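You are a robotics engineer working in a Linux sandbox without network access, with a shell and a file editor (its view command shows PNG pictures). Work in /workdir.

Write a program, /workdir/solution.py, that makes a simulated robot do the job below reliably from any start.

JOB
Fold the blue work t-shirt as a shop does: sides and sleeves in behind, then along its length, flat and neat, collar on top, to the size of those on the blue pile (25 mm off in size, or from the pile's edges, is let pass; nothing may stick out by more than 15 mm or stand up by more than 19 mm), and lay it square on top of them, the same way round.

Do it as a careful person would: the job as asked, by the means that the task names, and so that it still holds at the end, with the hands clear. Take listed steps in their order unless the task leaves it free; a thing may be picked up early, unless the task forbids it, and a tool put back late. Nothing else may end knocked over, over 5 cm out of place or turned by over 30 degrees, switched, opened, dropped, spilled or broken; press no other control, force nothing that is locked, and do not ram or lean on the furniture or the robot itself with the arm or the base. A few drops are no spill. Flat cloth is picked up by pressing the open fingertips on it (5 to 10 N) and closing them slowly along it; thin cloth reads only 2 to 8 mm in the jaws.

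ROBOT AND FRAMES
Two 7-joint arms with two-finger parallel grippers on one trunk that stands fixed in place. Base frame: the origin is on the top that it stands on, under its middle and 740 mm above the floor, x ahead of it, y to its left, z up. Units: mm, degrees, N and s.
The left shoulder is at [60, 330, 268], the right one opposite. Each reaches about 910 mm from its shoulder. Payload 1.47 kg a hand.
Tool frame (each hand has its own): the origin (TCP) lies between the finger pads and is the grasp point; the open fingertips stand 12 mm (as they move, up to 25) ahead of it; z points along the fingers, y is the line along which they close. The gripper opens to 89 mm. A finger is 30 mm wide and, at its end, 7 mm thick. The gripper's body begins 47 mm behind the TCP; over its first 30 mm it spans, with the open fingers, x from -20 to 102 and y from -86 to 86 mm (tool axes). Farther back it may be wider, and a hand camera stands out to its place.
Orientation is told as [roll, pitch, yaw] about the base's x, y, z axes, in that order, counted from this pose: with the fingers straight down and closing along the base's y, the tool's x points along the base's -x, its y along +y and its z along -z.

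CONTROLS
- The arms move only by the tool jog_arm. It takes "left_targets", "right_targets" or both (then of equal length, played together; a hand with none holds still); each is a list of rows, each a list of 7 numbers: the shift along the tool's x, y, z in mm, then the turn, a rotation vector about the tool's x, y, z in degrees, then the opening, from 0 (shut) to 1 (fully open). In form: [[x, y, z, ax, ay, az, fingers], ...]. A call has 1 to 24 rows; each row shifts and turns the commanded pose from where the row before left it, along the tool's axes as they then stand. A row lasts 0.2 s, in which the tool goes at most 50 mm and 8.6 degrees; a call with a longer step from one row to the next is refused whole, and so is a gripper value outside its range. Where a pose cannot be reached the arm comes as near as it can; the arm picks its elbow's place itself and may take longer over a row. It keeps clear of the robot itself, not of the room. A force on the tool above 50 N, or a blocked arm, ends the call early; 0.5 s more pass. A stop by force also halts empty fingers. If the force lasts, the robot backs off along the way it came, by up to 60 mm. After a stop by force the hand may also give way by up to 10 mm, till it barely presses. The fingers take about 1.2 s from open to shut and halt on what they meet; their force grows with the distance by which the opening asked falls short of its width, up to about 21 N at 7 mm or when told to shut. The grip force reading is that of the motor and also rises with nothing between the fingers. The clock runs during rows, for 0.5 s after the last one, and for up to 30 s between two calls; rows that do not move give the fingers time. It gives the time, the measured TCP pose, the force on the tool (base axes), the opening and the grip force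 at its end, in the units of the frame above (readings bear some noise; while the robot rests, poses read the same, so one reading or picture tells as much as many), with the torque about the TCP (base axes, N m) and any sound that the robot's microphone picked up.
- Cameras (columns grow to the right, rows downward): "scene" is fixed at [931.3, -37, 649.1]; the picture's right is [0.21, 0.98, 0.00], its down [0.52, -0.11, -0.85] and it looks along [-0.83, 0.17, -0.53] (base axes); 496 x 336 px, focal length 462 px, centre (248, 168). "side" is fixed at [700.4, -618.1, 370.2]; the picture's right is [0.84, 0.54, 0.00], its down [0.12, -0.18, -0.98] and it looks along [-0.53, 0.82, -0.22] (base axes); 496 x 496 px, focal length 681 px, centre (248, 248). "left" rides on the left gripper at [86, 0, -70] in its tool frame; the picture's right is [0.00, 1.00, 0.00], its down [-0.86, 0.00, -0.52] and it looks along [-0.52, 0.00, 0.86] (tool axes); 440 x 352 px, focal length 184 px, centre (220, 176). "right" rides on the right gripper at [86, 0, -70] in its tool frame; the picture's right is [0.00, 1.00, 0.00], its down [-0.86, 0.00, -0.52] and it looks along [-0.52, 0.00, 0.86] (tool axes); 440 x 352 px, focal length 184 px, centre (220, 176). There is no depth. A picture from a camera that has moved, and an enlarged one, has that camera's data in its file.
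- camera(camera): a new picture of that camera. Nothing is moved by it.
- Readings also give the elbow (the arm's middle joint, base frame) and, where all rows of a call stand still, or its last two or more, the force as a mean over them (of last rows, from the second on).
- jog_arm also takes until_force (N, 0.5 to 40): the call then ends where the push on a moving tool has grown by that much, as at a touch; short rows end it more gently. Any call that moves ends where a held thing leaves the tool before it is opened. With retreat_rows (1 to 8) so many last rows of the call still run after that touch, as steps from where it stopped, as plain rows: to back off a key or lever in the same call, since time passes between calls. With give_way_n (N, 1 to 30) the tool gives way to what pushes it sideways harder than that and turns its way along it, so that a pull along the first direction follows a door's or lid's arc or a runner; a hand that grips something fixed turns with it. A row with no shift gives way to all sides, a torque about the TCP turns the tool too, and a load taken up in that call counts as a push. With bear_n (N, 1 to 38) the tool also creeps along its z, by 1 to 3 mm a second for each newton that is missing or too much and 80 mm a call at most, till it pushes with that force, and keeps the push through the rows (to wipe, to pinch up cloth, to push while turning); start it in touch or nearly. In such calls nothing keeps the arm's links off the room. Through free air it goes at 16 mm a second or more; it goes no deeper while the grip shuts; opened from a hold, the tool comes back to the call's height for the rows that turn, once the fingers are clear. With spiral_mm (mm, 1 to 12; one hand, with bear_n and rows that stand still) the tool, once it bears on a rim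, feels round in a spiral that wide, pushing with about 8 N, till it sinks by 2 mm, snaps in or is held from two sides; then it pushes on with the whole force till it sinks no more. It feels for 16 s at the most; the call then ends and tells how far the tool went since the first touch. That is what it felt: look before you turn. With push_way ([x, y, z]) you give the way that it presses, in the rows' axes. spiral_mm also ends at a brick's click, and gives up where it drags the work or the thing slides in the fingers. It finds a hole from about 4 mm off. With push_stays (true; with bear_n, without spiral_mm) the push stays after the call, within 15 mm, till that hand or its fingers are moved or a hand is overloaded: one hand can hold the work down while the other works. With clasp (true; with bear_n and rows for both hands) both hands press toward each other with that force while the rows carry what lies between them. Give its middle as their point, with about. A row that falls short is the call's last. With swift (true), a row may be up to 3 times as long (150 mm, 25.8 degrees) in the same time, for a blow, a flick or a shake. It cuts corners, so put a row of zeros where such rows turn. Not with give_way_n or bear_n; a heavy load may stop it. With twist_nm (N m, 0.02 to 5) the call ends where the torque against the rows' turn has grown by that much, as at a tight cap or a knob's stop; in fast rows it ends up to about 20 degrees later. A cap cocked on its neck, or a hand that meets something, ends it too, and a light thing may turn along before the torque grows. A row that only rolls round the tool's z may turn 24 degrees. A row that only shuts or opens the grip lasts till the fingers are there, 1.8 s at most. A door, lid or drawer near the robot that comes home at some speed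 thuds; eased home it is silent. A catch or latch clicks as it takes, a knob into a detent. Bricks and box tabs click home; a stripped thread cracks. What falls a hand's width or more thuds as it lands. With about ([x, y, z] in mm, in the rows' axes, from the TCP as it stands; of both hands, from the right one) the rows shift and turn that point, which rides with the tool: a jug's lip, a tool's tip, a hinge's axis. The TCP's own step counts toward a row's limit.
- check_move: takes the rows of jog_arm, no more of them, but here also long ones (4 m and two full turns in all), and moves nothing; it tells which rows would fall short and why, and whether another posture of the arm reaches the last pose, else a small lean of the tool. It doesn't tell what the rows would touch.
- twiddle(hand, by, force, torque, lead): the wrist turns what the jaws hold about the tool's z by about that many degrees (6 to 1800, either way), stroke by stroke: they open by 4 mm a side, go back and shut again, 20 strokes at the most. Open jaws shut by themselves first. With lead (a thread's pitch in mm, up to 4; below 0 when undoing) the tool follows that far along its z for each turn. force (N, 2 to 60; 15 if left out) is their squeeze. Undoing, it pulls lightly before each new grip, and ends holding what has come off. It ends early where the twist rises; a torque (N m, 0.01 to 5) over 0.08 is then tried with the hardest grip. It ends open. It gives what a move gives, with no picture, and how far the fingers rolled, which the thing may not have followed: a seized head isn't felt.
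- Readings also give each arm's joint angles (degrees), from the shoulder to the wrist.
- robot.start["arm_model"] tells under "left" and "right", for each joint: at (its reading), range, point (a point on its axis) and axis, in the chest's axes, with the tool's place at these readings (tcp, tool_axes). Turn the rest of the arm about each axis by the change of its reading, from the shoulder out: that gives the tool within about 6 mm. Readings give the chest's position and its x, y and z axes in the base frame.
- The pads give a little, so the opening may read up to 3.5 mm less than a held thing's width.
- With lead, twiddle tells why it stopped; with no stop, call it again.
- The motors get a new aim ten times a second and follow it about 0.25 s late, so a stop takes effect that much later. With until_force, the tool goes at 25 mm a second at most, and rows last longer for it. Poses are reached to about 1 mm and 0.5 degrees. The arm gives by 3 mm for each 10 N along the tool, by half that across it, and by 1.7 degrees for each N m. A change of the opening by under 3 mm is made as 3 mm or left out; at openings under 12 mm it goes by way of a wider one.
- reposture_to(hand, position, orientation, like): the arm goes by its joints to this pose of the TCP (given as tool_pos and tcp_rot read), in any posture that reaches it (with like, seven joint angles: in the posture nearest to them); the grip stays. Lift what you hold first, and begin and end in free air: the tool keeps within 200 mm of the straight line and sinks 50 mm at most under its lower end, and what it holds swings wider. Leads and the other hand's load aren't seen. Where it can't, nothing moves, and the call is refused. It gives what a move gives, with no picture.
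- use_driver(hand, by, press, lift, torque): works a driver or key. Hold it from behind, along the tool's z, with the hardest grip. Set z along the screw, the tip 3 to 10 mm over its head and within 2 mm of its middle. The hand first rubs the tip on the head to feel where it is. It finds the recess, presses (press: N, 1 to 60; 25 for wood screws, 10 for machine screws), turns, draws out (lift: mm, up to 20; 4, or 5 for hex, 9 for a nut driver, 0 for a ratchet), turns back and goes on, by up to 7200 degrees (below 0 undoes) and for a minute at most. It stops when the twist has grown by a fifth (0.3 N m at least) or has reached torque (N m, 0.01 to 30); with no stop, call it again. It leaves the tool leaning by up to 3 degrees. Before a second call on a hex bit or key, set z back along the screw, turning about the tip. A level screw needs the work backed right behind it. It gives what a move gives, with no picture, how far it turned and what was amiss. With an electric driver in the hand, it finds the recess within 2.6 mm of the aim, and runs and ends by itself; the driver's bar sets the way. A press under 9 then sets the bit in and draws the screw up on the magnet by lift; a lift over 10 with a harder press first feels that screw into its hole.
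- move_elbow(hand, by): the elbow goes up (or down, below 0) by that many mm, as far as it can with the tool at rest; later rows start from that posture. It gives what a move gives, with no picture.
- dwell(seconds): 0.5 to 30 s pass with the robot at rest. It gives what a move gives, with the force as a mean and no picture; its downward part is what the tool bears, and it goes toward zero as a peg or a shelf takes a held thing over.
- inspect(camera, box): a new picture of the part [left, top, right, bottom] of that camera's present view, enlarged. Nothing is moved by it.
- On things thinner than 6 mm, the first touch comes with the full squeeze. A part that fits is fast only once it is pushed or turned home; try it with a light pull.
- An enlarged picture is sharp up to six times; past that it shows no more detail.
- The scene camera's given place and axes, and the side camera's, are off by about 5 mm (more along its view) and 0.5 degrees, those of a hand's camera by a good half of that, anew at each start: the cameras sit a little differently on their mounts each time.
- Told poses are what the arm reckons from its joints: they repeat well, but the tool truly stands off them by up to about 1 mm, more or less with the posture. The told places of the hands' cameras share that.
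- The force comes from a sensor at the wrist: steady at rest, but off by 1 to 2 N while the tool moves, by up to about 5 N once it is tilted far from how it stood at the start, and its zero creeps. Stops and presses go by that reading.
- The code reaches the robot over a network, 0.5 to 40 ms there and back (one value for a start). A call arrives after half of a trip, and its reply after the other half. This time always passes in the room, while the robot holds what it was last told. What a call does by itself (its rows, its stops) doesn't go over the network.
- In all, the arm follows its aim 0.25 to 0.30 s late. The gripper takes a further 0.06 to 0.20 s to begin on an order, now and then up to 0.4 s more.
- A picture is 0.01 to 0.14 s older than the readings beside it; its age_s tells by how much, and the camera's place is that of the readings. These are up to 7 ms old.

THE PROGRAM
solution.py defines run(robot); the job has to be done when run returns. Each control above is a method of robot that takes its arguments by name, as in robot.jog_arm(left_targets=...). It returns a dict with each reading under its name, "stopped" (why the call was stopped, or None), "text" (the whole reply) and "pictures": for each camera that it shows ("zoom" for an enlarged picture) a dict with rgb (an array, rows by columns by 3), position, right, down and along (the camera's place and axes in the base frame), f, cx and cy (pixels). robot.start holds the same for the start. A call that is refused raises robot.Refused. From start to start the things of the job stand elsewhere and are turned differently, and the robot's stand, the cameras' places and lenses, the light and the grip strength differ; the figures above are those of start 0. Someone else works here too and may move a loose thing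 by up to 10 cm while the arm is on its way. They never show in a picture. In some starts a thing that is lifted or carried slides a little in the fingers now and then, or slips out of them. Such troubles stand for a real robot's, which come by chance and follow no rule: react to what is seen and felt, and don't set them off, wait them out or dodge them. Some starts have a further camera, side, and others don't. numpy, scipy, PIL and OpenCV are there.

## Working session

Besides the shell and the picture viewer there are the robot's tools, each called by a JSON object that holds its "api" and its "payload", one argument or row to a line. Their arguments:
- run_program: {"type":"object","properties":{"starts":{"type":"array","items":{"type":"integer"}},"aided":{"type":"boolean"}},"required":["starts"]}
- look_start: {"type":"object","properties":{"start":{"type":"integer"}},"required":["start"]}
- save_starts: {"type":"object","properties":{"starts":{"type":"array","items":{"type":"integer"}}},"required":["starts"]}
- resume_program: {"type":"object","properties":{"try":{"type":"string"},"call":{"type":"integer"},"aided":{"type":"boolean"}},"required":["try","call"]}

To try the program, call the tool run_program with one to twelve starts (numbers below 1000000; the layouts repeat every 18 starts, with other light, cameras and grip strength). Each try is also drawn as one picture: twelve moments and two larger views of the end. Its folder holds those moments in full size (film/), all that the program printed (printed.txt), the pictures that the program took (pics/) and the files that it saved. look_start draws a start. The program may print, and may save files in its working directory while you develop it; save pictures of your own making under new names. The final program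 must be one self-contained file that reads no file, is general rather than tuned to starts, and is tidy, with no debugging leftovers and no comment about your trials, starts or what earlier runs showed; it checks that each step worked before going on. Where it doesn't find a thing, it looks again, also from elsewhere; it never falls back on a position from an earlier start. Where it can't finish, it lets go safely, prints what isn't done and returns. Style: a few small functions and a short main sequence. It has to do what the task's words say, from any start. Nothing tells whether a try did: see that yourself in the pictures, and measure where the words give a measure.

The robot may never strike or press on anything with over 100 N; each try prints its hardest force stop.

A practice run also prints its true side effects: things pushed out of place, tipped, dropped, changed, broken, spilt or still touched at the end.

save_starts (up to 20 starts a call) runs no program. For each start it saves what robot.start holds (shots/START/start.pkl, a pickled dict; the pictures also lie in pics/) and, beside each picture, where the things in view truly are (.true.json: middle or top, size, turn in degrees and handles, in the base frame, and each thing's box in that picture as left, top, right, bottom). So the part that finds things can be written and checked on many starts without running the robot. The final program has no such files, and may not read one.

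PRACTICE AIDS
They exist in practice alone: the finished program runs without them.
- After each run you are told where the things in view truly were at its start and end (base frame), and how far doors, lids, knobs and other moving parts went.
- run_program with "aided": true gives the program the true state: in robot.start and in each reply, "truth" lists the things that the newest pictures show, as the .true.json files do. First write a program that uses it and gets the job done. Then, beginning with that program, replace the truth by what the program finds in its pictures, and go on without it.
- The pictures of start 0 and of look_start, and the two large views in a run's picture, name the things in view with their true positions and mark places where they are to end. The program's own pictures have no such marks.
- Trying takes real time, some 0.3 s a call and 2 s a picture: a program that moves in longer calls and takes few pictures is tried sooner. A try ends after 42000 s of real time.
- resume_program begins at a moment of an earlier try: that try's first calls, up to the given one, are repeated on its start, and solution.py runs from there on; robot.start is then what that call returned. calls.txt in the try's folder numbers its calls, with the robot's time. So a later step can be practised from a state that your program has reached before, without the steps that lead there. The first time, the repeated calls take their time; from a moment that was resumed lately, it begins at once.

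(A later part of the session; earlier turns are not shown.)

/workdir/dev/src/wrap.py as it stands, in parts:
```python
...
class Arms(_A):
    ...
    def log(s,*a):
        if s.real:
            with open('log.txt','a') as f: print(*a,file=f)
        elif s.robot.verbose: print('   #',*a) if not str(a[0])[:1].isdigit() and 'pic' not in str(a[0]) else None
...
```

```bash
cd /workdir/dev; cat > jw.py <<'E'
import glob,re,sys
for f in sorted(sum((glob.glob(f'/workdir/runs/{int(r):03d}_*/log.txt') for r in sys.argv[1].split(',')),[])):
    out=f.split('/')[-2].replace('_start','/').ljust(8); seq={}
    for l in open(f):
        m=re.match(r'\d+ (\w+) t.*\|l (\[.*?\]).* w([\d.]+) .*\|r (\[.*?\]).* w([\d.]+) ',l)
        if m and m[1] in('spread','fold_wall_side','fold_front_side','lay_on_pile'):
            for h,w,p in (('l',float(m[3]),eval(m[2])),('r',float(m[5]),eval(m[4]))):
                q=seq.setdefault((m[1],h),[]); 
                if w<13:
                    if not q or q[-1][0]=='open': q.append(['shut',w,None])
                    elif p[2]>150 and q[-1][2] is None: q[-1][2]=w
                elif not q or q[-1][0]!='open': q.append(['open'])
    for k,q in seq.items(): out+=f" {k[0][5] if k[0][0]=='f' else k[0][0]}{k[1]} "+'>'.join(f"{x[1]}"+(f"({x[2]})" if x[2] is not None else '') for x in q if x[0]=='shut').ljust(12)
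    print(out)
E
python3 jw.py 21,22,23,24
```

```text
021/0    sl 3.5(3.1)     sr 3.5(3.1)     wl 4.3(3.9)     wr 3.9(3.5)     fl 3.9(3.9)     fr 3.9(3.5)     ll 0.0          lr 0.0         
021/1    sl 4.3(4.0)     sr 4.0(3.7)     wl 4.3(4.0)     wr 4.0(3.7)     fl 3.1(3.1)     fr 2.8(2.8)     ll 7.8>8.1(7.8) lr 4.7>6.8(6.5)
021/12  
021/14   sl 4.0(3.5)     sr 4.0(3.5)     wl 4.0(4.0)     wr 4.0(4.0)     fl 3.5(3.5)     fr 3.5(3.3)     ll 4.0          lr 6.8         
021/15   sl 4.4(4.0)     sr 4.4(4.0)     wl 3.6(3.6)     wr 3.6(3.6)     fl 4.8(4.4)     fr 3.6          ll 6.8(6.0)     lr 6.8(6.0)    
021/2    sl 4.4(4.0)     sr 4.0(3.6)     wl 4.0(4.0)     wr 2.5(2.5)     fl 4.4(4.0)     fr 4.0(3.6)    
021/3    sl 4.4(4.4)     sr 4.4(3.6)     wl 3.6(3.6)     wr 3.2(2.9)     fl 4.0(3.6)     fr 3.6(3.2)     ll 2.9          lr 6.8         
021/4    sl 3.9(3.9)     sr 4.5(3.9)     wl 4.5(4.5)     wr 3.1(3.1)     fl 4.5(4.5)     fr 3.6(3.6)     ll 8.4(6.7)     lr 6.7(6.4)    
021/6    sl 4.8(4.4)     sr 4.4(4.0)     wl 4.0(4.0)     wr 4.4(3.6)     fl 4.0(4.0)     fr 4.4(4.0)     ll 0.0          lr 0.0         
021/7    sl 4.4(4.0)     sr 4.4(4.0)     wl 3.6(3.6)     wr 2.8(2.8)     fl 4.4(4.4)     fr 2.8(2.4)     ll 0.0>0.0      lr 0.0>0.0     
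021/8    sl 4.1(4.1)     sr 4.4(4.1)     wl 3.6(3.6)     wr 3.6(3.2)     fl 4.8(4.8)     fr 4.1(3.6)     ll 8.0>8.3(8.0) lr 5.3>7.7(7.1)
021/9    sl 4.0(3.6)     sr 2.9(2.9)     wl 3.6(3.6)     wr 4.0(4.0)     fl 2.4(2.4)     fr 4.0(4.0)     ll 7.6(7.2)     lr 7.9(6.8)    
022/0    sl 3.9(3.9)     sr 3.9(3.9)     wl 3.9(3.9)     wr 3.5(3.5)     fl 3.5(3.5)     fr 4.3(3.9)     ll 8.2(7.4)     lr 7.0(6.2)    
022/1    sl 4.3(4.3)     sr 4.3(4.3)     wl 3.7(3.7)     wr 4.7(4.3)     fl 3.1>4.3(4.3) fr 3.7(3.7)     ll 7.1(6.5)     lr 6.5>8.1(7.8)
022/12   sl 3.9(3.9)     sr 4.5(3.9)     wl 3.9(3.6)     wr 3.6(3.6)     fl 3.9(3.9)     fr 3.3>4.5(3.9) ll 7.2(6.9)     lr 7.5(6.3)    
022/14   sl 4.0(3.5)     sr 3.5(3.5)     wl 3.5(3.5)     wr 2.9>4.0(4.0) fl 3.3>4.4(4.4) fr 2.9>3.5(3.5)
022/15   sl 4.4(4.0)     sr 3.6(3.6)     wl 3.6(3.6)     wr 3.6(3.6)     fl 8.1(3.2)     fr 3.6(3.6)     ll 7.2(6.8)     lr 6.4>8.1(7.2)
022/2    sl 4.4(4.0)     sr 3.2>4.0(4.0) wl 4.8(4.4)     wr 4.4(4.0)     fl 4.8(4.4)     fr 3.2>4.4(4.0) ll 6.8(6.8)     lr 6.1>7.6(7.2)
022/3    sl 4.4(4.4)     sr 4.0(3.6)     wl 4.0(4.0)     wr 4.4(4.0)     fl 3.6(3.6)     fr 4.0(2.3)     ll 6.8(6.4)     lr 6.0>12.0(9.6)
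022/4    sl 3.9(3.9)     sr 3.9(3.6)     wl 3.6(3.6)     wr 4.5(3.9)     fl 3.1>3.9(3.9) fr 4.5(4.5)     ll 7.3(6.7)     lr 6.7(5.9)    
022/6    sl 4.4(4.4)     sr 4.0(3.6)     wl 4.4(3.6)     wr 4.4(4.0)     fl 4.0(3.6)     fr 4.4(4.0)     ll 8.4(7.6)     lr 6.5>8.0(7.6)
022/7    sl 4.0(4.0)     sr 4.0(3.6)     wl 4.0(3.6)     wr 3.2>4.4(4.0) fl 4.0(4.0)     fr 3.6(3.6)     ll 8.0(7.2)     lr 7.2(6.4)    
022/8    sl 4.1(4.1)     sr 3.6(3.6)     wl 4.8(4.4)     wr 4.1(4.1)     fl 3.6(3.6)     fr 3.6(3.6)     ll 7.7(6.8)     lr 7.1(6.0)    
022/9    sl 4.3(4.0)     sr 3.6(3.1)     wl 3.6(3.6)     wr 4.3(4.0)     fl 3.6(3.6)     fr 3.6(3.6)     ll 7.2(6.8)     lr 6.0>7.9(7.6)
023/0    sl 3.9(3.5)     sr 3.5(3.1)     wl 3.5(3.1)     wr 4.3(4.3)     fl 3.5(3.5)     fr 3.1>8.2(3.9) ll 7.0(7.0)     lr 7.4(6.6)    
023/1    sl 4.3(4.0)     sr 4.3(4.3)     wl 3.7(3.7)     wr 4.3(4.3)     fl 3.7(3.7)     fr 3.7(3.7)     ll 6.8(6.8)     lr 6.8(6.5)    
023/12   sl 3.9(3.9)     sr 4.5(3.9)     wl 4.5(4.5)     wr 3.3>3.9(3.9) fl 2.7>3.9(3.9) fr 4.5(3.9)     ll 7.5(7.2)     lr 6.9(6.3)    
023/14   sl 4.8(4.4)     sr 4.0(3.5)     wl 4.0(3.5)     wr 4.0(3.5)     fl 4.0(4.0)     fr 3.5(3.3)     ll 7.3(6.8)     lr 7.3(6.4)    
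023/15   sl 4.4(4.4)     sr 3.6(3.6)     wl 3.6(3.6)     wr 4.0(3.2)     fl 4.0(4.0)     fr 3.2>3.6(3.6) ll 7.5(6.8)     lr 8.1(6.8)    
023/2    sl 4.4(4.0)     sr 2.9>5.1(4.8) wl 5.1(4.4)     wr 3.2>4.0(4.0) fl 3.6(3.6)     fr 4.0(3.6)     ll 6.5>6.5>6.1(5.5) lr 7.6(6.8)    
023/3    sl 4.0(4.0)     sr 3.2>3.6(3.6) wl 4.0(3.6)     wr 4.8(4.4)     fl 4.0(4.0)     fr 4.8(4.8)     ll 7.2(6.8)     lr 7.2(6.8)    
023/4    sl 3.9(3.9)     sr 3.9(3.6)     wl 3.6(3.6)     wr 3.6(3.6)     fl 4.5(3.9)     fr 3.9(3.9)     ll 7.6(6.7)     lr 7.3(6.7)    
023/6    sl 4.4(4.4)     sr 4.8(4.4)     wl 4.4(4.0)     wr 3.6(3.6)     fl 3.6(3.6)     fr 4.0(3.6)     ll 7.6(7.2)     lr 7.2(6.5)    
023/7    sl 4.4(4.0)     sr 3.6(3.6)     wl 4.0(4.0)     wr 4.0(4.0)     fl 3.6(3.6)     fr 3.6(2.4)     ll 7.2(6.8)     lr 9.6(8.4)    
023/8    sl 4.1(4.1)     sr 4.4(4.1)     wl 3.6(3.6)     wr 3.2>3.6(3.6) fl 4.1(3.6)     fr 3.6(3.6)     ll 6.0>7.1(7.1) lr 6.5>8.0(7.7)
023/9    sl 4.0(4.0)     sr 4.8(4.3)     wl 4.0(3.6)     wr 4.0(4.0)     fl 3.6(3.6)     fr 3.6(3.6)     ll 7.2(6.8)     lr 6.5>8.4(7.6)
024/198  sl 3.1>4.1(3.7) sr 3.7(2.4)     wl 4.1(4.1)     wr 4.1(3.7)     fl 4.1(4.1)     fr 4.1(4.1)     ll 6.8(6.5)     lr 6.8(6.5)    
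024/199  sl 4.5(3.9)     sr 3.9(3.6)     wl 5.1(4.8)     wr 3.9(3.9)     fl 2.7>3.6(3.6) fr 3.6(3.6)     ll 8.1(7.5)     lr 7.5(6.3)    
024/200  sl 5.1(4.8)     sr 3.8(3.5)     wl 3.5(3.5)     wr 3.5(3.5)     fl 4.5(3.8)     fr 4.5(4.5)     ll 8.0(7.0)     lr 7.7(6.4)    
024/201  sl 4.4(4.0)     sr 4.4(4.0)     wl 3.5(3.5)     wr 4.0(4.0)     fl 4.4(4.0)     fr 3.5(3.5)     ll 6.8(6.8)     lr 6.4(5.9)    
024/202  sl 4.3(4.3)     sr 3.6(3.6)     wl 4.0(3.6)     wr 3.6(3.2)     fl 4.0(2.5)     fr 4.7(4.3)     ll 7.2(6.5)     lr 7.2(6.5)    
024/203  sl 4.3(4.3)     sr 4.3(4.1)     wl 4.8(4.3)     wr 3.6(3.6)     fl 4.8(4.3)     fr 6.0(3.2)     ll 8.0(7.1)     lr 8.8(7.6)    
024/204  sl 4.4(4.1)     sr 3.7(3.3)     wl 3.7(3.7)     wr 4.1(4.1)     fl 4.4(4.4)     fr 3.3>4.1(4.1) ll 7.0(6.7)     lr 7.8(6.3)    
024/205  sl 4.6(4.2)     sr 3.0>4.6(4.2) wl 3.4(3.4)     wr 4.2(4.2)     fl 3.4(3.4)     fr 4.6(4.2)     ll 5.7(5.3)     lr 7.2(6.5)    
024/206  sl 4.4(4.1)     sr 4.1(4.1)     wl 4.1(3.6)     wr 4.1(4.1)     fl 3.6(3.2)     fr 3.6(3.6)     ll 7.1(6.8)     lr 6.8(6.5)    
024/207  sl 3.9(3.9)     sr 3.6(3.6)     wl 3.9(3.6)     wr 3.3>8.1(3.9) fl 0.0>8.7      fr 0.0>3.3>2.7  ll 5.1>6.9(6.3) lr 6.9(6.0)    
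024/208  sl 4.4(3.9)     sr 3.9(3.9)     wl 3.6(3.6)     wr 3.6(3.1)     fl 5.2(4.7)     fr 2.3>4.7(4.7) ll 7.5(7.3)     lr 6.5(6.0)    
024/209  sl 4.7(3.9)     sr 3.9(3.5)     wl 3.5(3.5)     wr 3.5(3.5)     fl 3.9(3.9)     fr 2.7>4.7(4.7) ll 5.9(5.5)     lr 8.2(7.0)    
```

```bash
cd /workdir/dev; wc -l src/*.py; cat src/main.py
```

```text
   157 src/core.py
   157 src/core_old.py
    62 src/dev.py
   164 src/exp1.py
    58 src/expD.py
    46 src/expE.py
   658 src/main.py
   624 src/main_021.py
   624 src/main_022.py
   661 src/main_023.py
   659 src/main_facedown.py
   593 src/main_faceup.py
    31 src/probe.py
    38 src/see.py
     3 src/var.py
   102 src/wrap.py
    98 src/wrap_facedown.py
    92 src/wrap_faceup.py
  4827 total
"""Folds the blue t-shirt as a shop does and lays it on the blue pile.

The shirt is drawn flat over the bench's front edge, face up. Each side is lifted along its fold line and laid
down on its own sleeve. The strip is then lifted across its middle and draped onto the pile, collar on top.
All places are in bench coordinates: u along the bench, v toward the wall, z up from its top.
"""
import cv2
import numpy as np
from scipy import ndimage
from scipy.spatial.transform import Rotation

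HANDS = ('left', 'right')
BENCH = Rotation.from_euler('z', 45, degrees=True).as_matrix()   # the bench's axes in the base frame
DOWN = np.diag([-1., 1., -1.])
BASE = {'left': np.array([276., 191.]), 'right': np.array([-191., -276.])}
PLACES = np.dstack(np.meshgrid(np.arange(-200., 1060, 2), np.arange(-354., 260, 2)))   # the top, every 2 mm
CAMERA = np.array([86., 0., -70.])   # a hand's camera in its tool frame
TIP = 25          # how far the shut fingertips stand ahead of the TCP
PILE_TOP = 39
AXIS = 5          # the way that the shirt points while its sides are folded
PILE_WAY = 102    # and that the pile points while the shirt is laid on it
LEAN = 48         # the right hand's lean along the last fold, which lets it reach the pile
SIDE = 240        # from the shirt's middle to its side seams
SLEEVE = 345      # and to its sleeves' ends
TWO_LAYERS, FOUR_LAYERS = 3.3, 5.4   # the least that the jaws read on so much cloth
V = dict(wall_line=(106, 100), width=(246, 242), over=(35, 50), wall=-75, near=66, far=64, hang=4, longer=17, bias=2, tuck=1)


class Trouble(Exception):
    """A step did not work."""


class Missed(Trouble):
    """A step did not get hold of the cloth, and can be begun again."""


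# ---------------------------------------------------------------- geometry

def unit(degrees):
    return np.array([np.cos(np.radians(degrees)), np.sin(np.radians(degrees))])


def heading(way):
    return np.degrees(np.arctan2(way[1], way[0]))


def wrap(degrees):
    return (degrees + 180) % 360 - 180


def facing(yaw, lean=(0, 0)):
    """Tool axes: fingers down with the camera toward yaw, then leant by so many degrees toward u and v."""
    tilt = Rotation.from_rotvec([lean[1], -lean[0], 0], degrees=True)
    return (tilt * Rotation.from_euler('z', yaw + 180, degrees=True)).as_matrix() @ DOWN


def tips_at(place, height, axes, opening=None):
    """The pose that has the fingertips at a place and height."""
    return np.array([*place, height], float) - TIP * axes[:, 2], axes, opening


def overreach(hand, pose):
    """By how much a pose lies beyond the stretched arm."""
    fingers = pose[1][:, 2]
    wrist = pose[0] - 269 * fingers - [*BASE[hand], 268]
    along = wrist @ fingers
    return np.hypot(along, np.linalg.norm(wrist - along * fingers) - 76) - 625


def back_lean(hand, place, way):
    """The lean against `way` that keeps a wrist off its own shoulder, with the fingertips at a place."""
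    for lean in range(4, 26):
        if np.linalg.norm(place + (269 + TIP) * unit(lean)[1] * unit(way) - BASE[hand]) > 220:
            break
    return -lean * unit(way)


# ---------------------------------------------------------------- the arms

class Chain:
    """One arm's kinematics."""

    def __init__(self, start, hand):
        model, chest = start['arm_model'][hand], np.array(start['chest position'])
        self.at = np.array(model['at'])
        self.points = (model['point'] + chest) @ BENCH
        self.axes = np.array(model['axis']) @ BENCH
        self.tcp = (model['tcp'] + chest) @ BENCH
        self.tool = BENCH.T @ np.array(model['tool_axes']).T

    def forward(self, angles):
        """The tool's position and axes, and each joint's point and axis."""
        turn, shift, points, axes = np.eye(3), np.zeros(3), [], []
        for point, axis, angle in zip(self.points, self.axes, np.radians(angles - self.at)):
            points.append(turn @ point + shift)
            axes.append(turn @ axis)
            turn = turn @ cv2.Rodrigues(axis * angle)[0]
            shift = points[-1] - turn @ point
        return turn @ self.tcp + shift, turn @ self.tool, np.array(points), np.array(axes)

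    def solve(self, position, tool, angles):
        """Joint angles for a pose, with the third joint left as given."""
        angles, free = np.array(angles, float), np.arange(7) != 2
        for _ in range(80):
            at, turn, points, axes = self.forward(angles)
            error = np.r_[(position - at) / 250, cv2.Rodrigues(tool @ turn.T)[0].ravel()]
            jacobian = np.vstack([np.cross(axes, at - points).T / 250, axes.T]) * free
            change = np.degrees(jacobian.T @ np.linalg.solve(jacobian @ jacobian.T + 0.002 * np.eye(6), error))
            angles += change / max(1, np.abs(change).max() / 15)
            if np.abs(change).max() < 0.05:
                break
        return angles


class Arms:
    """The robot's controls in bench coordinates. A pose is (position, axes, opening); None keeps a part."""

    def __init__(self, robot):
        self.robot = robot
        self.state = robot.start
        self.opening = {hand: 1. for hand in HANDS}
        self.chain = {hand: Chain(robot.start, hand) for hand in HANDS}

    def call(self, control, **arguments):
        reply = getattr(self.robot, control)(**arguments)
        if 'left_tool_pos' in reply:
            self.state = reply
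        return reply

    def pose(self, hand):
        turn = Rotation.from_euler('xyz', self.state[hand + '_tcp_rot'], degrees=True).as_matrix()
        return BENCH.T @ self.state[hand + '_tool_pos'], BENCH.T @ turn @ DOWN, self.opening[hand]

    def tips(self, hand):
        position, axes, _ = self.pose(hand)
        return position + TIP * axes[:, 2]

    def holds(self, hand, thickness=1.5):
        return self.opening[hand] == 0 and self.state[hand + '_gripper_width'] > thickness

    def rows(self, rows, **options):
        """Plays rows for one hand or both."""
        for first in range(0, len(next(iter(rows.values()))), 24):
            part = {hand: np.array(r[first:first + 24], float).tolist() for hand, r in rows.items()}
            reply = self.call('jog_arm', **{hand + '_targets': r for hand, r in part.items()}, **options)
            self.opening.update({hand: r[-1][6] for hand, r in part.items()})
            if reply['stopped']:
                raise Trouble(reply['stopped'])

    def move(self, step=48, **ways):
        """Takes the hands through their lists of poses together, in straight lines."""
        now = {hand: self.pose(hand) for hand in ways}
        rows = {hand: [] for hand in ways}
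        for goals in zip(*ways.values()):
            legs, count = {}, 1
            for hand, goal in zip(ways, goals):
                goal = [old if new is None else new for old, new in zip(now[hand], goal)]
                turn = Rotation.from_matrix(now[hand][1].T @ goal[1]).as_rotvec(degrees=True)
                legs[hand] = now[hand], goal[0] - now[hand][0], turn, goal[2]
                count = max(count, np.linalg.norm(legs[hand][1]) / step, np.linalg.norm(turn) / 8.4)
                now[hand] = goal
            count = int(np.ceil(count))
            for hand, ((_, axes, opening), shift, turn, final) in legs.items():
                for k in range(count):
                    axes_k = axes @ Rotation.from_rotvec(turn * k / count, degrees=True).as_matrix()
                    rows[hand].append([*(axes_k.T @ shift / count), *(turn / count),
                                       np.interp(k + 1, [0, count], [opening, final])])
        self.rows(rows)

    def follow(self, step=48, **ways):
        """Like move, but goes on to the last poses when something leaves the fingers."""
        try:
            self.move(step, **ways)
        except Trouble as trouble:
            if 'left the tool' not in str(trouble):
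                raise
            self.follow(step, **{hand: poses[-1:] for hand, poses in ways.items()})

    def set_fingers(self, hands, opening):
        self.rows({hand: [[0, 0, 0, 0, 0, 0, opening]] for hand in hands})

    def reposture(self, hand, pose, swivel=0):
        """Goes to a pose by the joints, ending with the elbow up and the wrist unwound."""
        position, axes = pose[:2]
        bearing = heading(position[:2] - BASE[hand])
        side = -1 if hand == 'left' else 1
        roll = wrap(bearing - heading(axes[:, 1]) - 90)
        guess = [side * (bearing + 45) - swivel, 0, swivel, 110, 0, 60, side * roll]
        try:
            reply = self.call('reposture_to', hand=hand, position=(BENCH @ position).tolist(),
                              orientation=Rotation.from_matrix(BENCH @ axes @ DOWN).as_euler('xyz', degrees=True).tolist(),
                              like=self.chain[hand].solve(position, axes, guess).tolist())
        except self.robot.Refused:
            return self.move(**{hand: [(position, axes, None)]})
        if reply['stopped']:
            raise Trouble(reply['stopped'])

    def top_view(self, hand, level):
        """The colour that a hand's camera sees at each of PLACES, for what lies at that level; black out of view."""
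        picture = self.call('camera', camera=hand)['pictures'][hand]
        rays = np.dstack([PLACES, np.full(PLACES.shape[:2], level)]) @ BENCH.T - picture['position']
        scale = picture['f'] / np.maximum(rays @ picture['along'], 1)
        column = picture['cx'] - 0.5 + scale * (rays @ picture['right'])
        row = picture['cy'] - 0.5 + scale * (rays @ picture['down'])
        above_fingers = picture['rgb'][:int(picture['cy']) + 32].astype(np.float32) + 1
        return cv2.remap(above_fingers, column.astype(np.float32), row.astype(np.float32), cv2.INTER_LINEAR)

    def look(self, hand, place, height, level):
        """A top view from right above a place."""
        yaw = {'left': -75, 'right': 100}[hand]
        axes = facing(yaw, 31 * unit(yaw))
        self.reposture(hand, (np.array([*place, height]) - axes @ CAMERA, axes))
        return self.top_view(hand, level)


# ---------------------------------------------------------------- seeing

def is_blue(colours):
    red, blue = colours[..., 0], colours[..., 2]
    return blue - red > 0.16 * (blue + red + 40)


def largest(mask):
    """The largest patch of a mask, with its holes filled."""
    labels, _ = ndimage.label(ndimage.binary_opening(mask, iterations=2))
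    return ndimage.binary_fill_holes(labels == 1 + np.argmax(np.bincount(labels.ravel(), minlength=2)[1:]))


class Shape:
    """A patch seen from above, measured from an origin: along `way`, toward its collar, and across, to the left."""

    def __init__(self, mask, origin=None, way=0):
        self.mask, self.points, self.origin, self.way = mask, PLACES[mask], origin, way

    def at(self, along, across):
        return self.origin + along * unit(self.way) + across * unit(self.way + 90)

    def local(self, places):
        return (places - self.origin) @ unit(self.way), (places - self.origin) @ unit(self.way + 90)

    @staticmethod
    def outermost(sign, values, others, lanes):
        found = [(sign * values[np.abs(others - lane) < 3]).max(initial=-np.inf) for lane in np.ravel(lanes)]
        if not np.isfinite(found).all():
            raise Trouble('the cloth does not have the outline that it should')
        return sign * np.reshape(found, np.shape(lanes))

    def end(self, sign, across):
        """How far along it the collar end (1) or the other end (-1) lies."""
        return self.outermost(sign, *self.local(self.points), across)

    def side(self, sign, along):
        """How far across it the left (1) or the right (-1) edge lies."""
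        return self.outermost(sign, *self.local(self.points)[::-1], along)

    def align(self, signs, first, last):
        """Turns `way` to run with a stretch of one edge or both."""
        along = np.linspace(first, last, 25)
        edges = [np.column_stack([along, self.side(sign, along)]).astype(np.float32) for sign in signs]
        self.way += np.mean([heading(cv2.fitLine(edge, cv2.DIST_HUBER, 2, 0.01, 0.001)[:2, 0]) for edge in edges])


class Pile(Shape):
    """The pile, measured from its middle. Once its size is known, the far side and the folded end place it."""

    def __init__(self, colours, known):
        super().__init__(largest(is_blue(colours) & (PLACES[..., 0] > 415)), way=90)
        if len(self.points) < 15000:
            raise Trouble('the pile is not in view')
        self.origin = self.points[self.points[:, 0] > self.points[:, 0].max() - 260].mean(0)
        for _ in range(2):
            self.align([-1], -100, 80)
        far_way = self.way
        if known:
            self.way += known.flare
        else:
            self.align([-1, 1], -120, 80)
        self.flare = self.way - far_way
        lanes = np.linspace(-120, 80, 21)
        far = np.median(self.side(-1, lanes))
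        fold = np.median(self.end(-1, far + np.arange(40, 200, 10)))
        collar = self.end(1, far + np.arange(20, 200, 4))
        self.width = known.width if known else np.median(self.side(1, lanes)) - far
        self.length = known.length if known else collar.max() - fold
        self.origin = self.at(fold + self.length / 2, far + self.width / 2)
        if not (240 < self.width < 310 and 310 < self.length < 390 and abs(collar.max() - fold - self.length) < 20):
            raise Trouble('the pile is not in view')
        if collar[0] > collar.max() - 8:
            raise Trouble("the pile's collars do not face the wall")

    def covers(self, places, margin):
        along, across = self.local(places)
        return (np.abs(along) < self.length / 2 + 30) & (across < self.width / 2 + margin) & (across > -self.width)


def find_print(colours, mask):
    """The middle of the lettering on the chest and the way across it, if all of it shows."""
    letters = ndimage.binary_erosion(mask, iterations=6) & ~is_blue(colours)
    points = PLACES[largest(ndimage.binary_dilation(letters, iterations=6)) & letters]
    if len(points) > 40:
        across = heading(np.linalg.eigh(np.cov(points.T))[1][:, 1]) % 180
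        first, last = np.percentile(points @ unit(across), [1, 99])
        if 120 < last - first < 200:
            return points.mean(0) + ((first + last) / 2 - points.mean(0) @ unit(across)) * unit(across), across - 90
    return None, 0


def find_pile(arms, known=None):
    for place in ((770, 60), (720, 0), (810, 110)):
        try:
            return Pile(arms.look('left', place, 500, PILE_TOP - 4), known)
        except Trouble as trouble:
            reason = trouble
< truncated lines 334-390 >
...ckness, force=9):
    """Presses the open fingertips on the cloth and closes them along it, wider if they miss some of its layers."""
    for wider in (opening, opening + 0.1, opening + 0.2):
        arms.move(step=30, **{hand: [tips_at(place, 60, axes, wider), tips_at(place, 5 + 15 * abs(axes[2, 0]), axes)]
                              for hand, (place, axes) in spots.items()})
        closing = [[0, 0, 0, 0, 0, 0, now] for now in np.linspace(wider, 0, round(wider * 10))]
        arms.rows({hand: closing for hand in spots}, bear_n=force)
        spots = {hand: spot for hand, spot in spots.items() if not arms.holds(hand, thickness)}
        if not spots:
            return
        if wider < opening + 0.15:
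            arms.set_fingers(spots, 0.25)
    if not all(arms.holds(hand) for hand in spots):
        raise Missed('the cloth was not caught')


def carry(arms, stations, step=48):
    """Takes the cloth through stations, each a pose for either hand, and tells whether both hands still hold it."""
    arms.follow(step, **{hand: [station[hand] for station in stations] for hand in HANDS})
    return all(arms.holds(hand) for hand in HANDS)


def lift(arms, stations, step=48):
    """Carries the cloth up through stations, and puts it back down if a hand loses it."""
    first = {hand: arms.pose(hand) for hand in HANDS}
    if not carry(arms, stations, step):
        carry(arms, stations[-2::-1] + [first], step)
        raise Missed('the cloth slipped out of the fingers')


def release(arms, away=(0, 0), opening=0.3):
    """Opens the fingers and draws them off the cloth."""
    arms.set_fingers(HANDS, opening)
    drawn = {hand: arms.pose(hand)[0] - 35 * arms.pose(hand)[1][:, 2] for hand in HANDS}
    arms.move(**{hand: [(drawn[hand], None, None), (drawn[hand] + [*away, 60], None, None)] for hand in HANDS})


def pat(arms, places, level, yaw):
    """Pats the cloth flat with the open fingertips, at each of the places."""
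    poses = []
    for place in places:
        lean = next((lean for lean in range(0, 40, 2)
                     if overreach('left', tips_at(place, level + 65, facing(yaw, lean * unit(yaw)))) < -10), 40)
        low = level + 15 * unit(lean)[1]
        poses += [tips_at(place, height, facing(yaw, lean * unit(yaw)), 0.55) for height in (level + 60, low, low, level + 60)]
    arms.reposture('left', poses[0])
    for first in range(0, len(poses), 12):
        arms.follow(left=poses[first:first + 12])


def abreast(right, way, span, height, left_axes, right_axes, rise=0):
    """A station with the right fingertips at a place and the left ones a span from there."""
    return {'left': tips_at(right + span * unit(way), height + rise, left_axes),
            'right': tips_at(right, height, right_axes)}


def astride(right, height, way, span, lean, kink=0, tilt=0):
    """A station with a fold running from the right fingertips to the left ones. The right hand leans along it."""
    line = Rotation.from_euler('ZY', [way, -tilt], degrees=True).as_matrix()
    left = np.array([*right, height]) + span * line[:, 0]
    swung = Rotation.from_euler('z', kink, degrees=True).as_matrix()
    poses = [tips_at(left[:2], left[2], line @ facing(0, (more, 0))) for more in range(0, 40, 2)]
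    return {'left': next((pose for pose in poses if overreach('left', pose) < -10), poses[-1]),
            'right': tips_at(right, height + 12 * unit(lean)[1], swung @ line @ facing(0, (lean, 0)))}


# ---------------------------------------------------------------- the steps

def push_pile(arms, pile, travel, turn=0):
    """Slides the pile sideways, toward the right arm or (below 0) away from it, and turns it by pushing off centre."""
    sign = np.sign(travel)
    along = np.clip(14400 * np.radians(turn) / travel, -100, 100)
    turn = np.degrees(along * travel / 14400)

    def pusher(share, gap, height, lean):
        way = pile.way + share * turn
        middle = pile.origin + share * travel * unit(pile.way + 90 + share * turn / 2)
        inward = way + sign * 90
        place = middle + along * unit(way) - (pile.width / 2 + 22 + gap + max(-lean, 0) / 2) * unit(inward)
        return tips_at(place, height + 15 * abs(unit(lean)[1]), facing(inward + 180, lean * unit(inward)), 0.7)
    lean = next((lean for lean in range(15, -40, -2) if overreach('left', pusher(0, 25, 0, lean)) < -5), -40)
    arms.reposture('left', pusher(0, 25, 130, lean))
    arms.follow(30, left=[pusher(0, 25, 100, lean), pusher(0, 25, 0, lean)])
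    arms.follow(12, left=[pusher(share, 0, 0, lean) for share in (0, 0.5, 1)])
    arms.follow(30, left=[pusher(1, 25, 10, lean)])
    arms.follow(left=[pusher(1, 25, 140, lean)])


def spread(arms, pile):
    """Hangs the shirt by a sleeve and a hem corner beyond the bench's edge and draws it in flat, face up."""
    heap = find_shirt(arms, pile, lettered=False)
    sleeve, hem, way = heap_corners(heap)
    crowded = np.clip(230 - np.linalg.norm(sleeve - BASE['right']), 0, 90) / 4
    spot = {'left': (sleeve, facing(way - 21, -crowded * unit(way - 21)))}
    arms.reposture('right', tips_at((80, -480), 275, facing(0)))
    approach(arms, spot, heap, pile, {'left': 20})
    pinch(arms, spot, 0.4, TWO_LAYERS, 7)
    arms.move(left=[tips_at(sleeve + 20, 100, facing(way - 36, -crowded * unit(way - 21))),
                    tips_at((max(sleeve[0], 0) + 200, min(sleeve[1] + 40, -110)), 200, facing(-75, (0, 10)))])
    arms.move(right=[tips_at(hem + (-40, -60), 140, facing(way + 44), 0.4)])
    pinch(arms, {'right': (hem, facing(way + 44))}, 0.4, TWO_LAYERS, 7)

    def station(right, way, span, height, left_yaw, right_yaw, out=0):
        right = np.array(right)
        return abreast(right, way, span, height, facing(left_yaw, (0, -out)),
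                       facing(right_yaw, back_lean('right', right, 0) - (0, out)))
    lift(arms, [{'left': tips_at((400, -240), 355, facing(-77, (0, -15))),
                 'right': tips_at((80, -320), 275, facing(15, (0, -15)))},
                station((25, -448), 0, 425, 430, -70, -20, 35)])
    arms.reposture('left', station((25, -448), 0, 535, 430, -66, -20, 35)['left'], 30)
    carry(arms, [station((10, -403), 3, 535, 175, -62, -25, 15), station((-15, -283), 11, 535, 65, -52, 0),
                 station((-45, -173), 16, 535, 35, -35, 10),
                 abreast(np.array([-87, -67]), 18, 525, 12, facing(-15, (-17, 0)), facing(0, (-8, 0)))])
    release(arms, (20, -10))


def fold_side(arms, shirt, pile, sign, lines, ends):
    """Lifts a side along its fold line, so that it hangs down, and draws the line out with the side trailing beneath.

    `lines` tells how far across the shirt the line lies at the hem and at the shoulder, `ends` where these go.
    """
    hem = shirt.at(shirt.end(-1, lines[0] - 15 * sign) + 20, lines[0])
    shoulder = shirt.at(shirt.end(1, lines[1]) - 20, lines[1])
    span, way = np.linalg.norm(shoulder - hem), heading(shoulder - hem)
    spots = {'right': (hem, facing(way, back_lean('right', hem, way))), 'left': (shoulder, facing(way))}
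    approach(arms, spots, shirt, pile, {'left': 25, 'right': 0})
    pinch(arms, spots, 0.45, TWO_LAYERS)

    starts, ends = np.array([hem, shoulder]), ends(hem, shoulder)
    outward = unit(way + 90 * sign)
    sleeve = SLEEVE - sign * lines[1]
    flap = SIDE - sign * lines[0]
    tops = np.array([0.55 * flap + 0.45 * sleeve, sleeve]) + 15

    def station(places, heights, tension, lean, ahead=0):
        right, way = places[0] + ahead * unit(heading(places[1] - places[0])), heading(places[1] - places[0])
        left = right + np.sqrt((span + tension) ** 2 - (heights[1] - heights[0]) ** 2) * unit(way)
        left_lean = -lean * outward + back_lean('left', left + 5 * lean * outward, way)
        right_lean = -(sign < 0) * lean * outward + back_lean('right', right + (sign < 0) * 5 * lean * outward, way)
        return {'left': tips_at(left, heights[1], facing(way, left_lean)),
                'right': tips_at(right, heights[0], facing(way - (sign > 0) * lean / 3, right_lean))}

    def slope(heights, lean, ahead, rise=0):
        heights = np.array(heights, float)
        return station(starts + np.outer(10 - heights, outward), heights + rise, 30, lean, ahead)
    lift(arms, [station(starts - 25 * outward, (60, 60), 15, 0, 3), slope(tops, 6, 3, 45)])
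    carry(arms, [slope((flap - 25, sleeve - 35), 10, 3), slope((45, 50), 20, 1.5),
                 station(0.4 * starts + 0.6 * ends, (20, 20), 21, 20), station(ends, (7, 7), 4, 20)])
    release(arms)


def fold_wall_side(arms, pile):
    """The side is folded in farther than it is to stay, since the later steps roll part of it out again."""
    shirt = find_shirt(arms, pile)
    straight_edge(shirt, -160, SIDE - 60, SIDE + 50)
    end = np.array([-85, V['wall']])
    fold_side(arms, shirt, pile, 1, np.array(V['wall_line']), lambda *_: np.array([end, end + 600 * unit(AXIS)]))


def fold_front_side(arms, pile):
    shirt = find_shirt(arms, pile)
    lines = straight_edge(shirt, 0, 60, 170) - np.array(V['width'])
    fold_side(arms, shirt, pile, -1, lines,
              lambda *ends: ends + np.outer(V['over'], unit(shirt.way - 90)) - 5 * unit(shirt.way))


def drape(pile, span):
    """Stations that unroll the hanging shirt from the pile's collar end to its folded end."""
    end, across = 20 - pile.length / 2, span / 2 + (V['far'] - V['near']) / 2 + V['bias']
    choices = [(lean, 0) for lean in range(LEAN, 69, 2)] + [(68, tilt) for tilt in range(1, 12)]
    stations = []
    for along, height in ((150, 355), (145, 296), (20, 172), (end + 75, 80), (end + 28, 36), (end, 17)):
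        right = pile.at(along, across)
        kink = np.clip(heading(right - BASE['right']) - pile.way + 90, -1, 1)
        options = [astride(right, PILE_TOP + height, pile.way - 90, span, lean, kink * min(lean - LEAN, 8), tilt)
                   for lean, tilt in choices]
        stations.append(next((option for option in options if overreach('right', option['right']) < -2), options[-1]))
    return stations


def bring_pile(arms, pile):
    """Brings the pile as near to the right arm as the shirt lets it come, and turns its collars that way."""
    shirt = find_shirt(arms, pile, lettered=False)
    turn = PILE_WAY - pile.way
    along, across = pile.local(shirt.points)
    gaps = across - pile.width / 2 - np.radians(turn) * along
    travel = gaps[np.abs(along) < pile.length / 2 + 20].min() - 15
    if travel > 10:
        push_pile(arms, pile, travel, turn)


def lay_on_pile(arms, pile):
    """Lifts the strip across its middle, so that both halves hang down, and drapes it onto the pile."""
    shirt = find_shirt(arms, pile, level=10)
    straight_edge(shirt, 0, 70, 190)
    fold = shirt.end(1, np.arange(-100, 100, 4)).max() - pile.length - V['longer']
    lanes = fold + np.linspace(-30, 30, 7)
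    wall, front = np.median(shirt.side(1, lanes)), np.median(shirt.side(-1, lanes))
    if shirt.at(fold, front)[1] < PLACES[..., 1].min() + 6:   # the edge lies out of view, beyond the bench's
        front = min(front, wall - 258)
    span, way = wall - front - V['near'] - V['far'], shirt.way - 90
    right = shirt.at(fold, wall - V['near'])
    spots = {'right': (right, facing(way, LEAN * unit(way))), 'left': (right + span * unit(way), facing(way))}
    arms.reposture('left', tips_at((540, -200), 200, facing(way)), -50)
    approach(arms, spots, shirt, pile, {'left': 0, 'right': 10}, 70)
    pinch(arms, spots, 0.7, FOUR_LAYERS)

    span += V['hang']
    first, *rest = drape(pile, span)
    lift(arms, [astride(right + (5, -5), 50, way + 3, span, LEAN), astride(right + (20, -15), 130, way + 16, span, LEAN),
                astride(right + (70, -10), 260, way + 35, span, LEAN), astride((400, -130), 400, -10, span, LEAN)], 40)
    carry(arms, [astride((500, -40), 400, 5, span, LEAN + 4), first], 40)
    carry(arms, rest, 36)
    arms.set_fingers(HANDS, 0.3)
    back, aside = unit(pile.way + 180), unit(pile.way + 90)
    arms.follow(**{hand: [(arms.pose(hand)[0] + [*(25 * back + 10 * aside), 12], None, None),
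                          (arms.pose(hand)[0] + [*(35 * back + 40 * aside), 90], None, None)] for hand in HANDS})
    arms.move(right=[tips_at((350, -300), 220, facing(0, (40, 0)))])


def tuck(arms, pile, sign, alongs):
    """Nudges the cloth that overhangs the pile's left (1) or right (-1) side back onto it."""
    outward = pile.way + sign * 90
    stroke = ((60, 110), (60, 28), (27, 30), (15, 43), (10, 44), (30, 60), (30, 110))
    poses = [tips_at(pile.at(along, sign * (pile.width / 2 + gap)), height, facing(outward), 0.7)
             for along in alongs for gap, height in stroke]
    arms.reposture('left', poses[0])
    for first in range(0, len(poses), len(stroke)):
        arms.follow(30, left=poses[first:first + len(stroke)])


def flatten(arms, pile):
    if V['tuck']:
        for sign in (1, -1):
            tuck(arms, pile, sign, (20, 110))
    alongs = np.linspace(125, -160, 7)
    places = [pile.at(along, across) for k, across in enumerate((0, 96, -96)) for along in alongs[::(-1) ** k]]
    pat(arms, places, PILE_TOP + 8, pile.way - 180)


# ---------------------------------------------------------------- the job

def check_result(arms, pile):
    colours = arms.look('left', pile.at(160, 0), 500, PILE_TOP + 12)
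    mask = largest(is_blue(colours) & pile.covers(PLACES, 120))
    along, across = pile.local(PLACES[mask])
    over = [along.max() - pile.length / 2, -along.min() - pile.length / 2, across.max() - pile.width / 2, -across.min() - pile.width / 2]
    print('over', np.round(over), find_print(colours, mask))


def let_go(arms):
    holding = [hand for hand in HANDS if arms.holds(hand)]
    if holding:
        arms.move(**{hand: [tips_at(np.clip(arms.tips(hand)[:2], (-60, -300), (900, -100)), 60, arms.pose(hand)[1])] for hand in holding})
    release(arms)


def attempt(step, arms, pile):
    """Does a step, beginning it anew when it has missed the cloth."""
    for _ in range(2):
        try:
            return step(arms, pile)
        except Missed:
            let_go(arms)
    return step(arms, pile)


def run(robot):
    arms = Arms(robot)
    try:
        home = pile = find_pile(arms)
        crowding = pile.width / 2 + 5 - pile.local(np.array([[625, -280], [600, -40]]))[1].min()
        if crowding > 5:
            push_pile(arms, pile, -crowding - 10, max(PILE_WAY - pile.way, 0))
            pile = find_pile(arms, pile)
        attempt(spread, arms, pile)
        attempt(fold_wall_side, arms, pile)
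        attempt(fold_front_side, arms, pile)
        bring_pile(arms, pile)
        pile = find_pile(arms, pile)
        attempt(lay_on_pile, arms, pile)
        flatten(arms, pile)
        check_result(arms, pile)
        travel = pile.local(home.origin)[1]
        if abs(travel) > 25:
            push_pile(arms, pile, travel, home.way - pile.way)
    except (Trouble, robot.Refused) as trouble:
        print('Not done:', trouble)
        let_go(arms)
```

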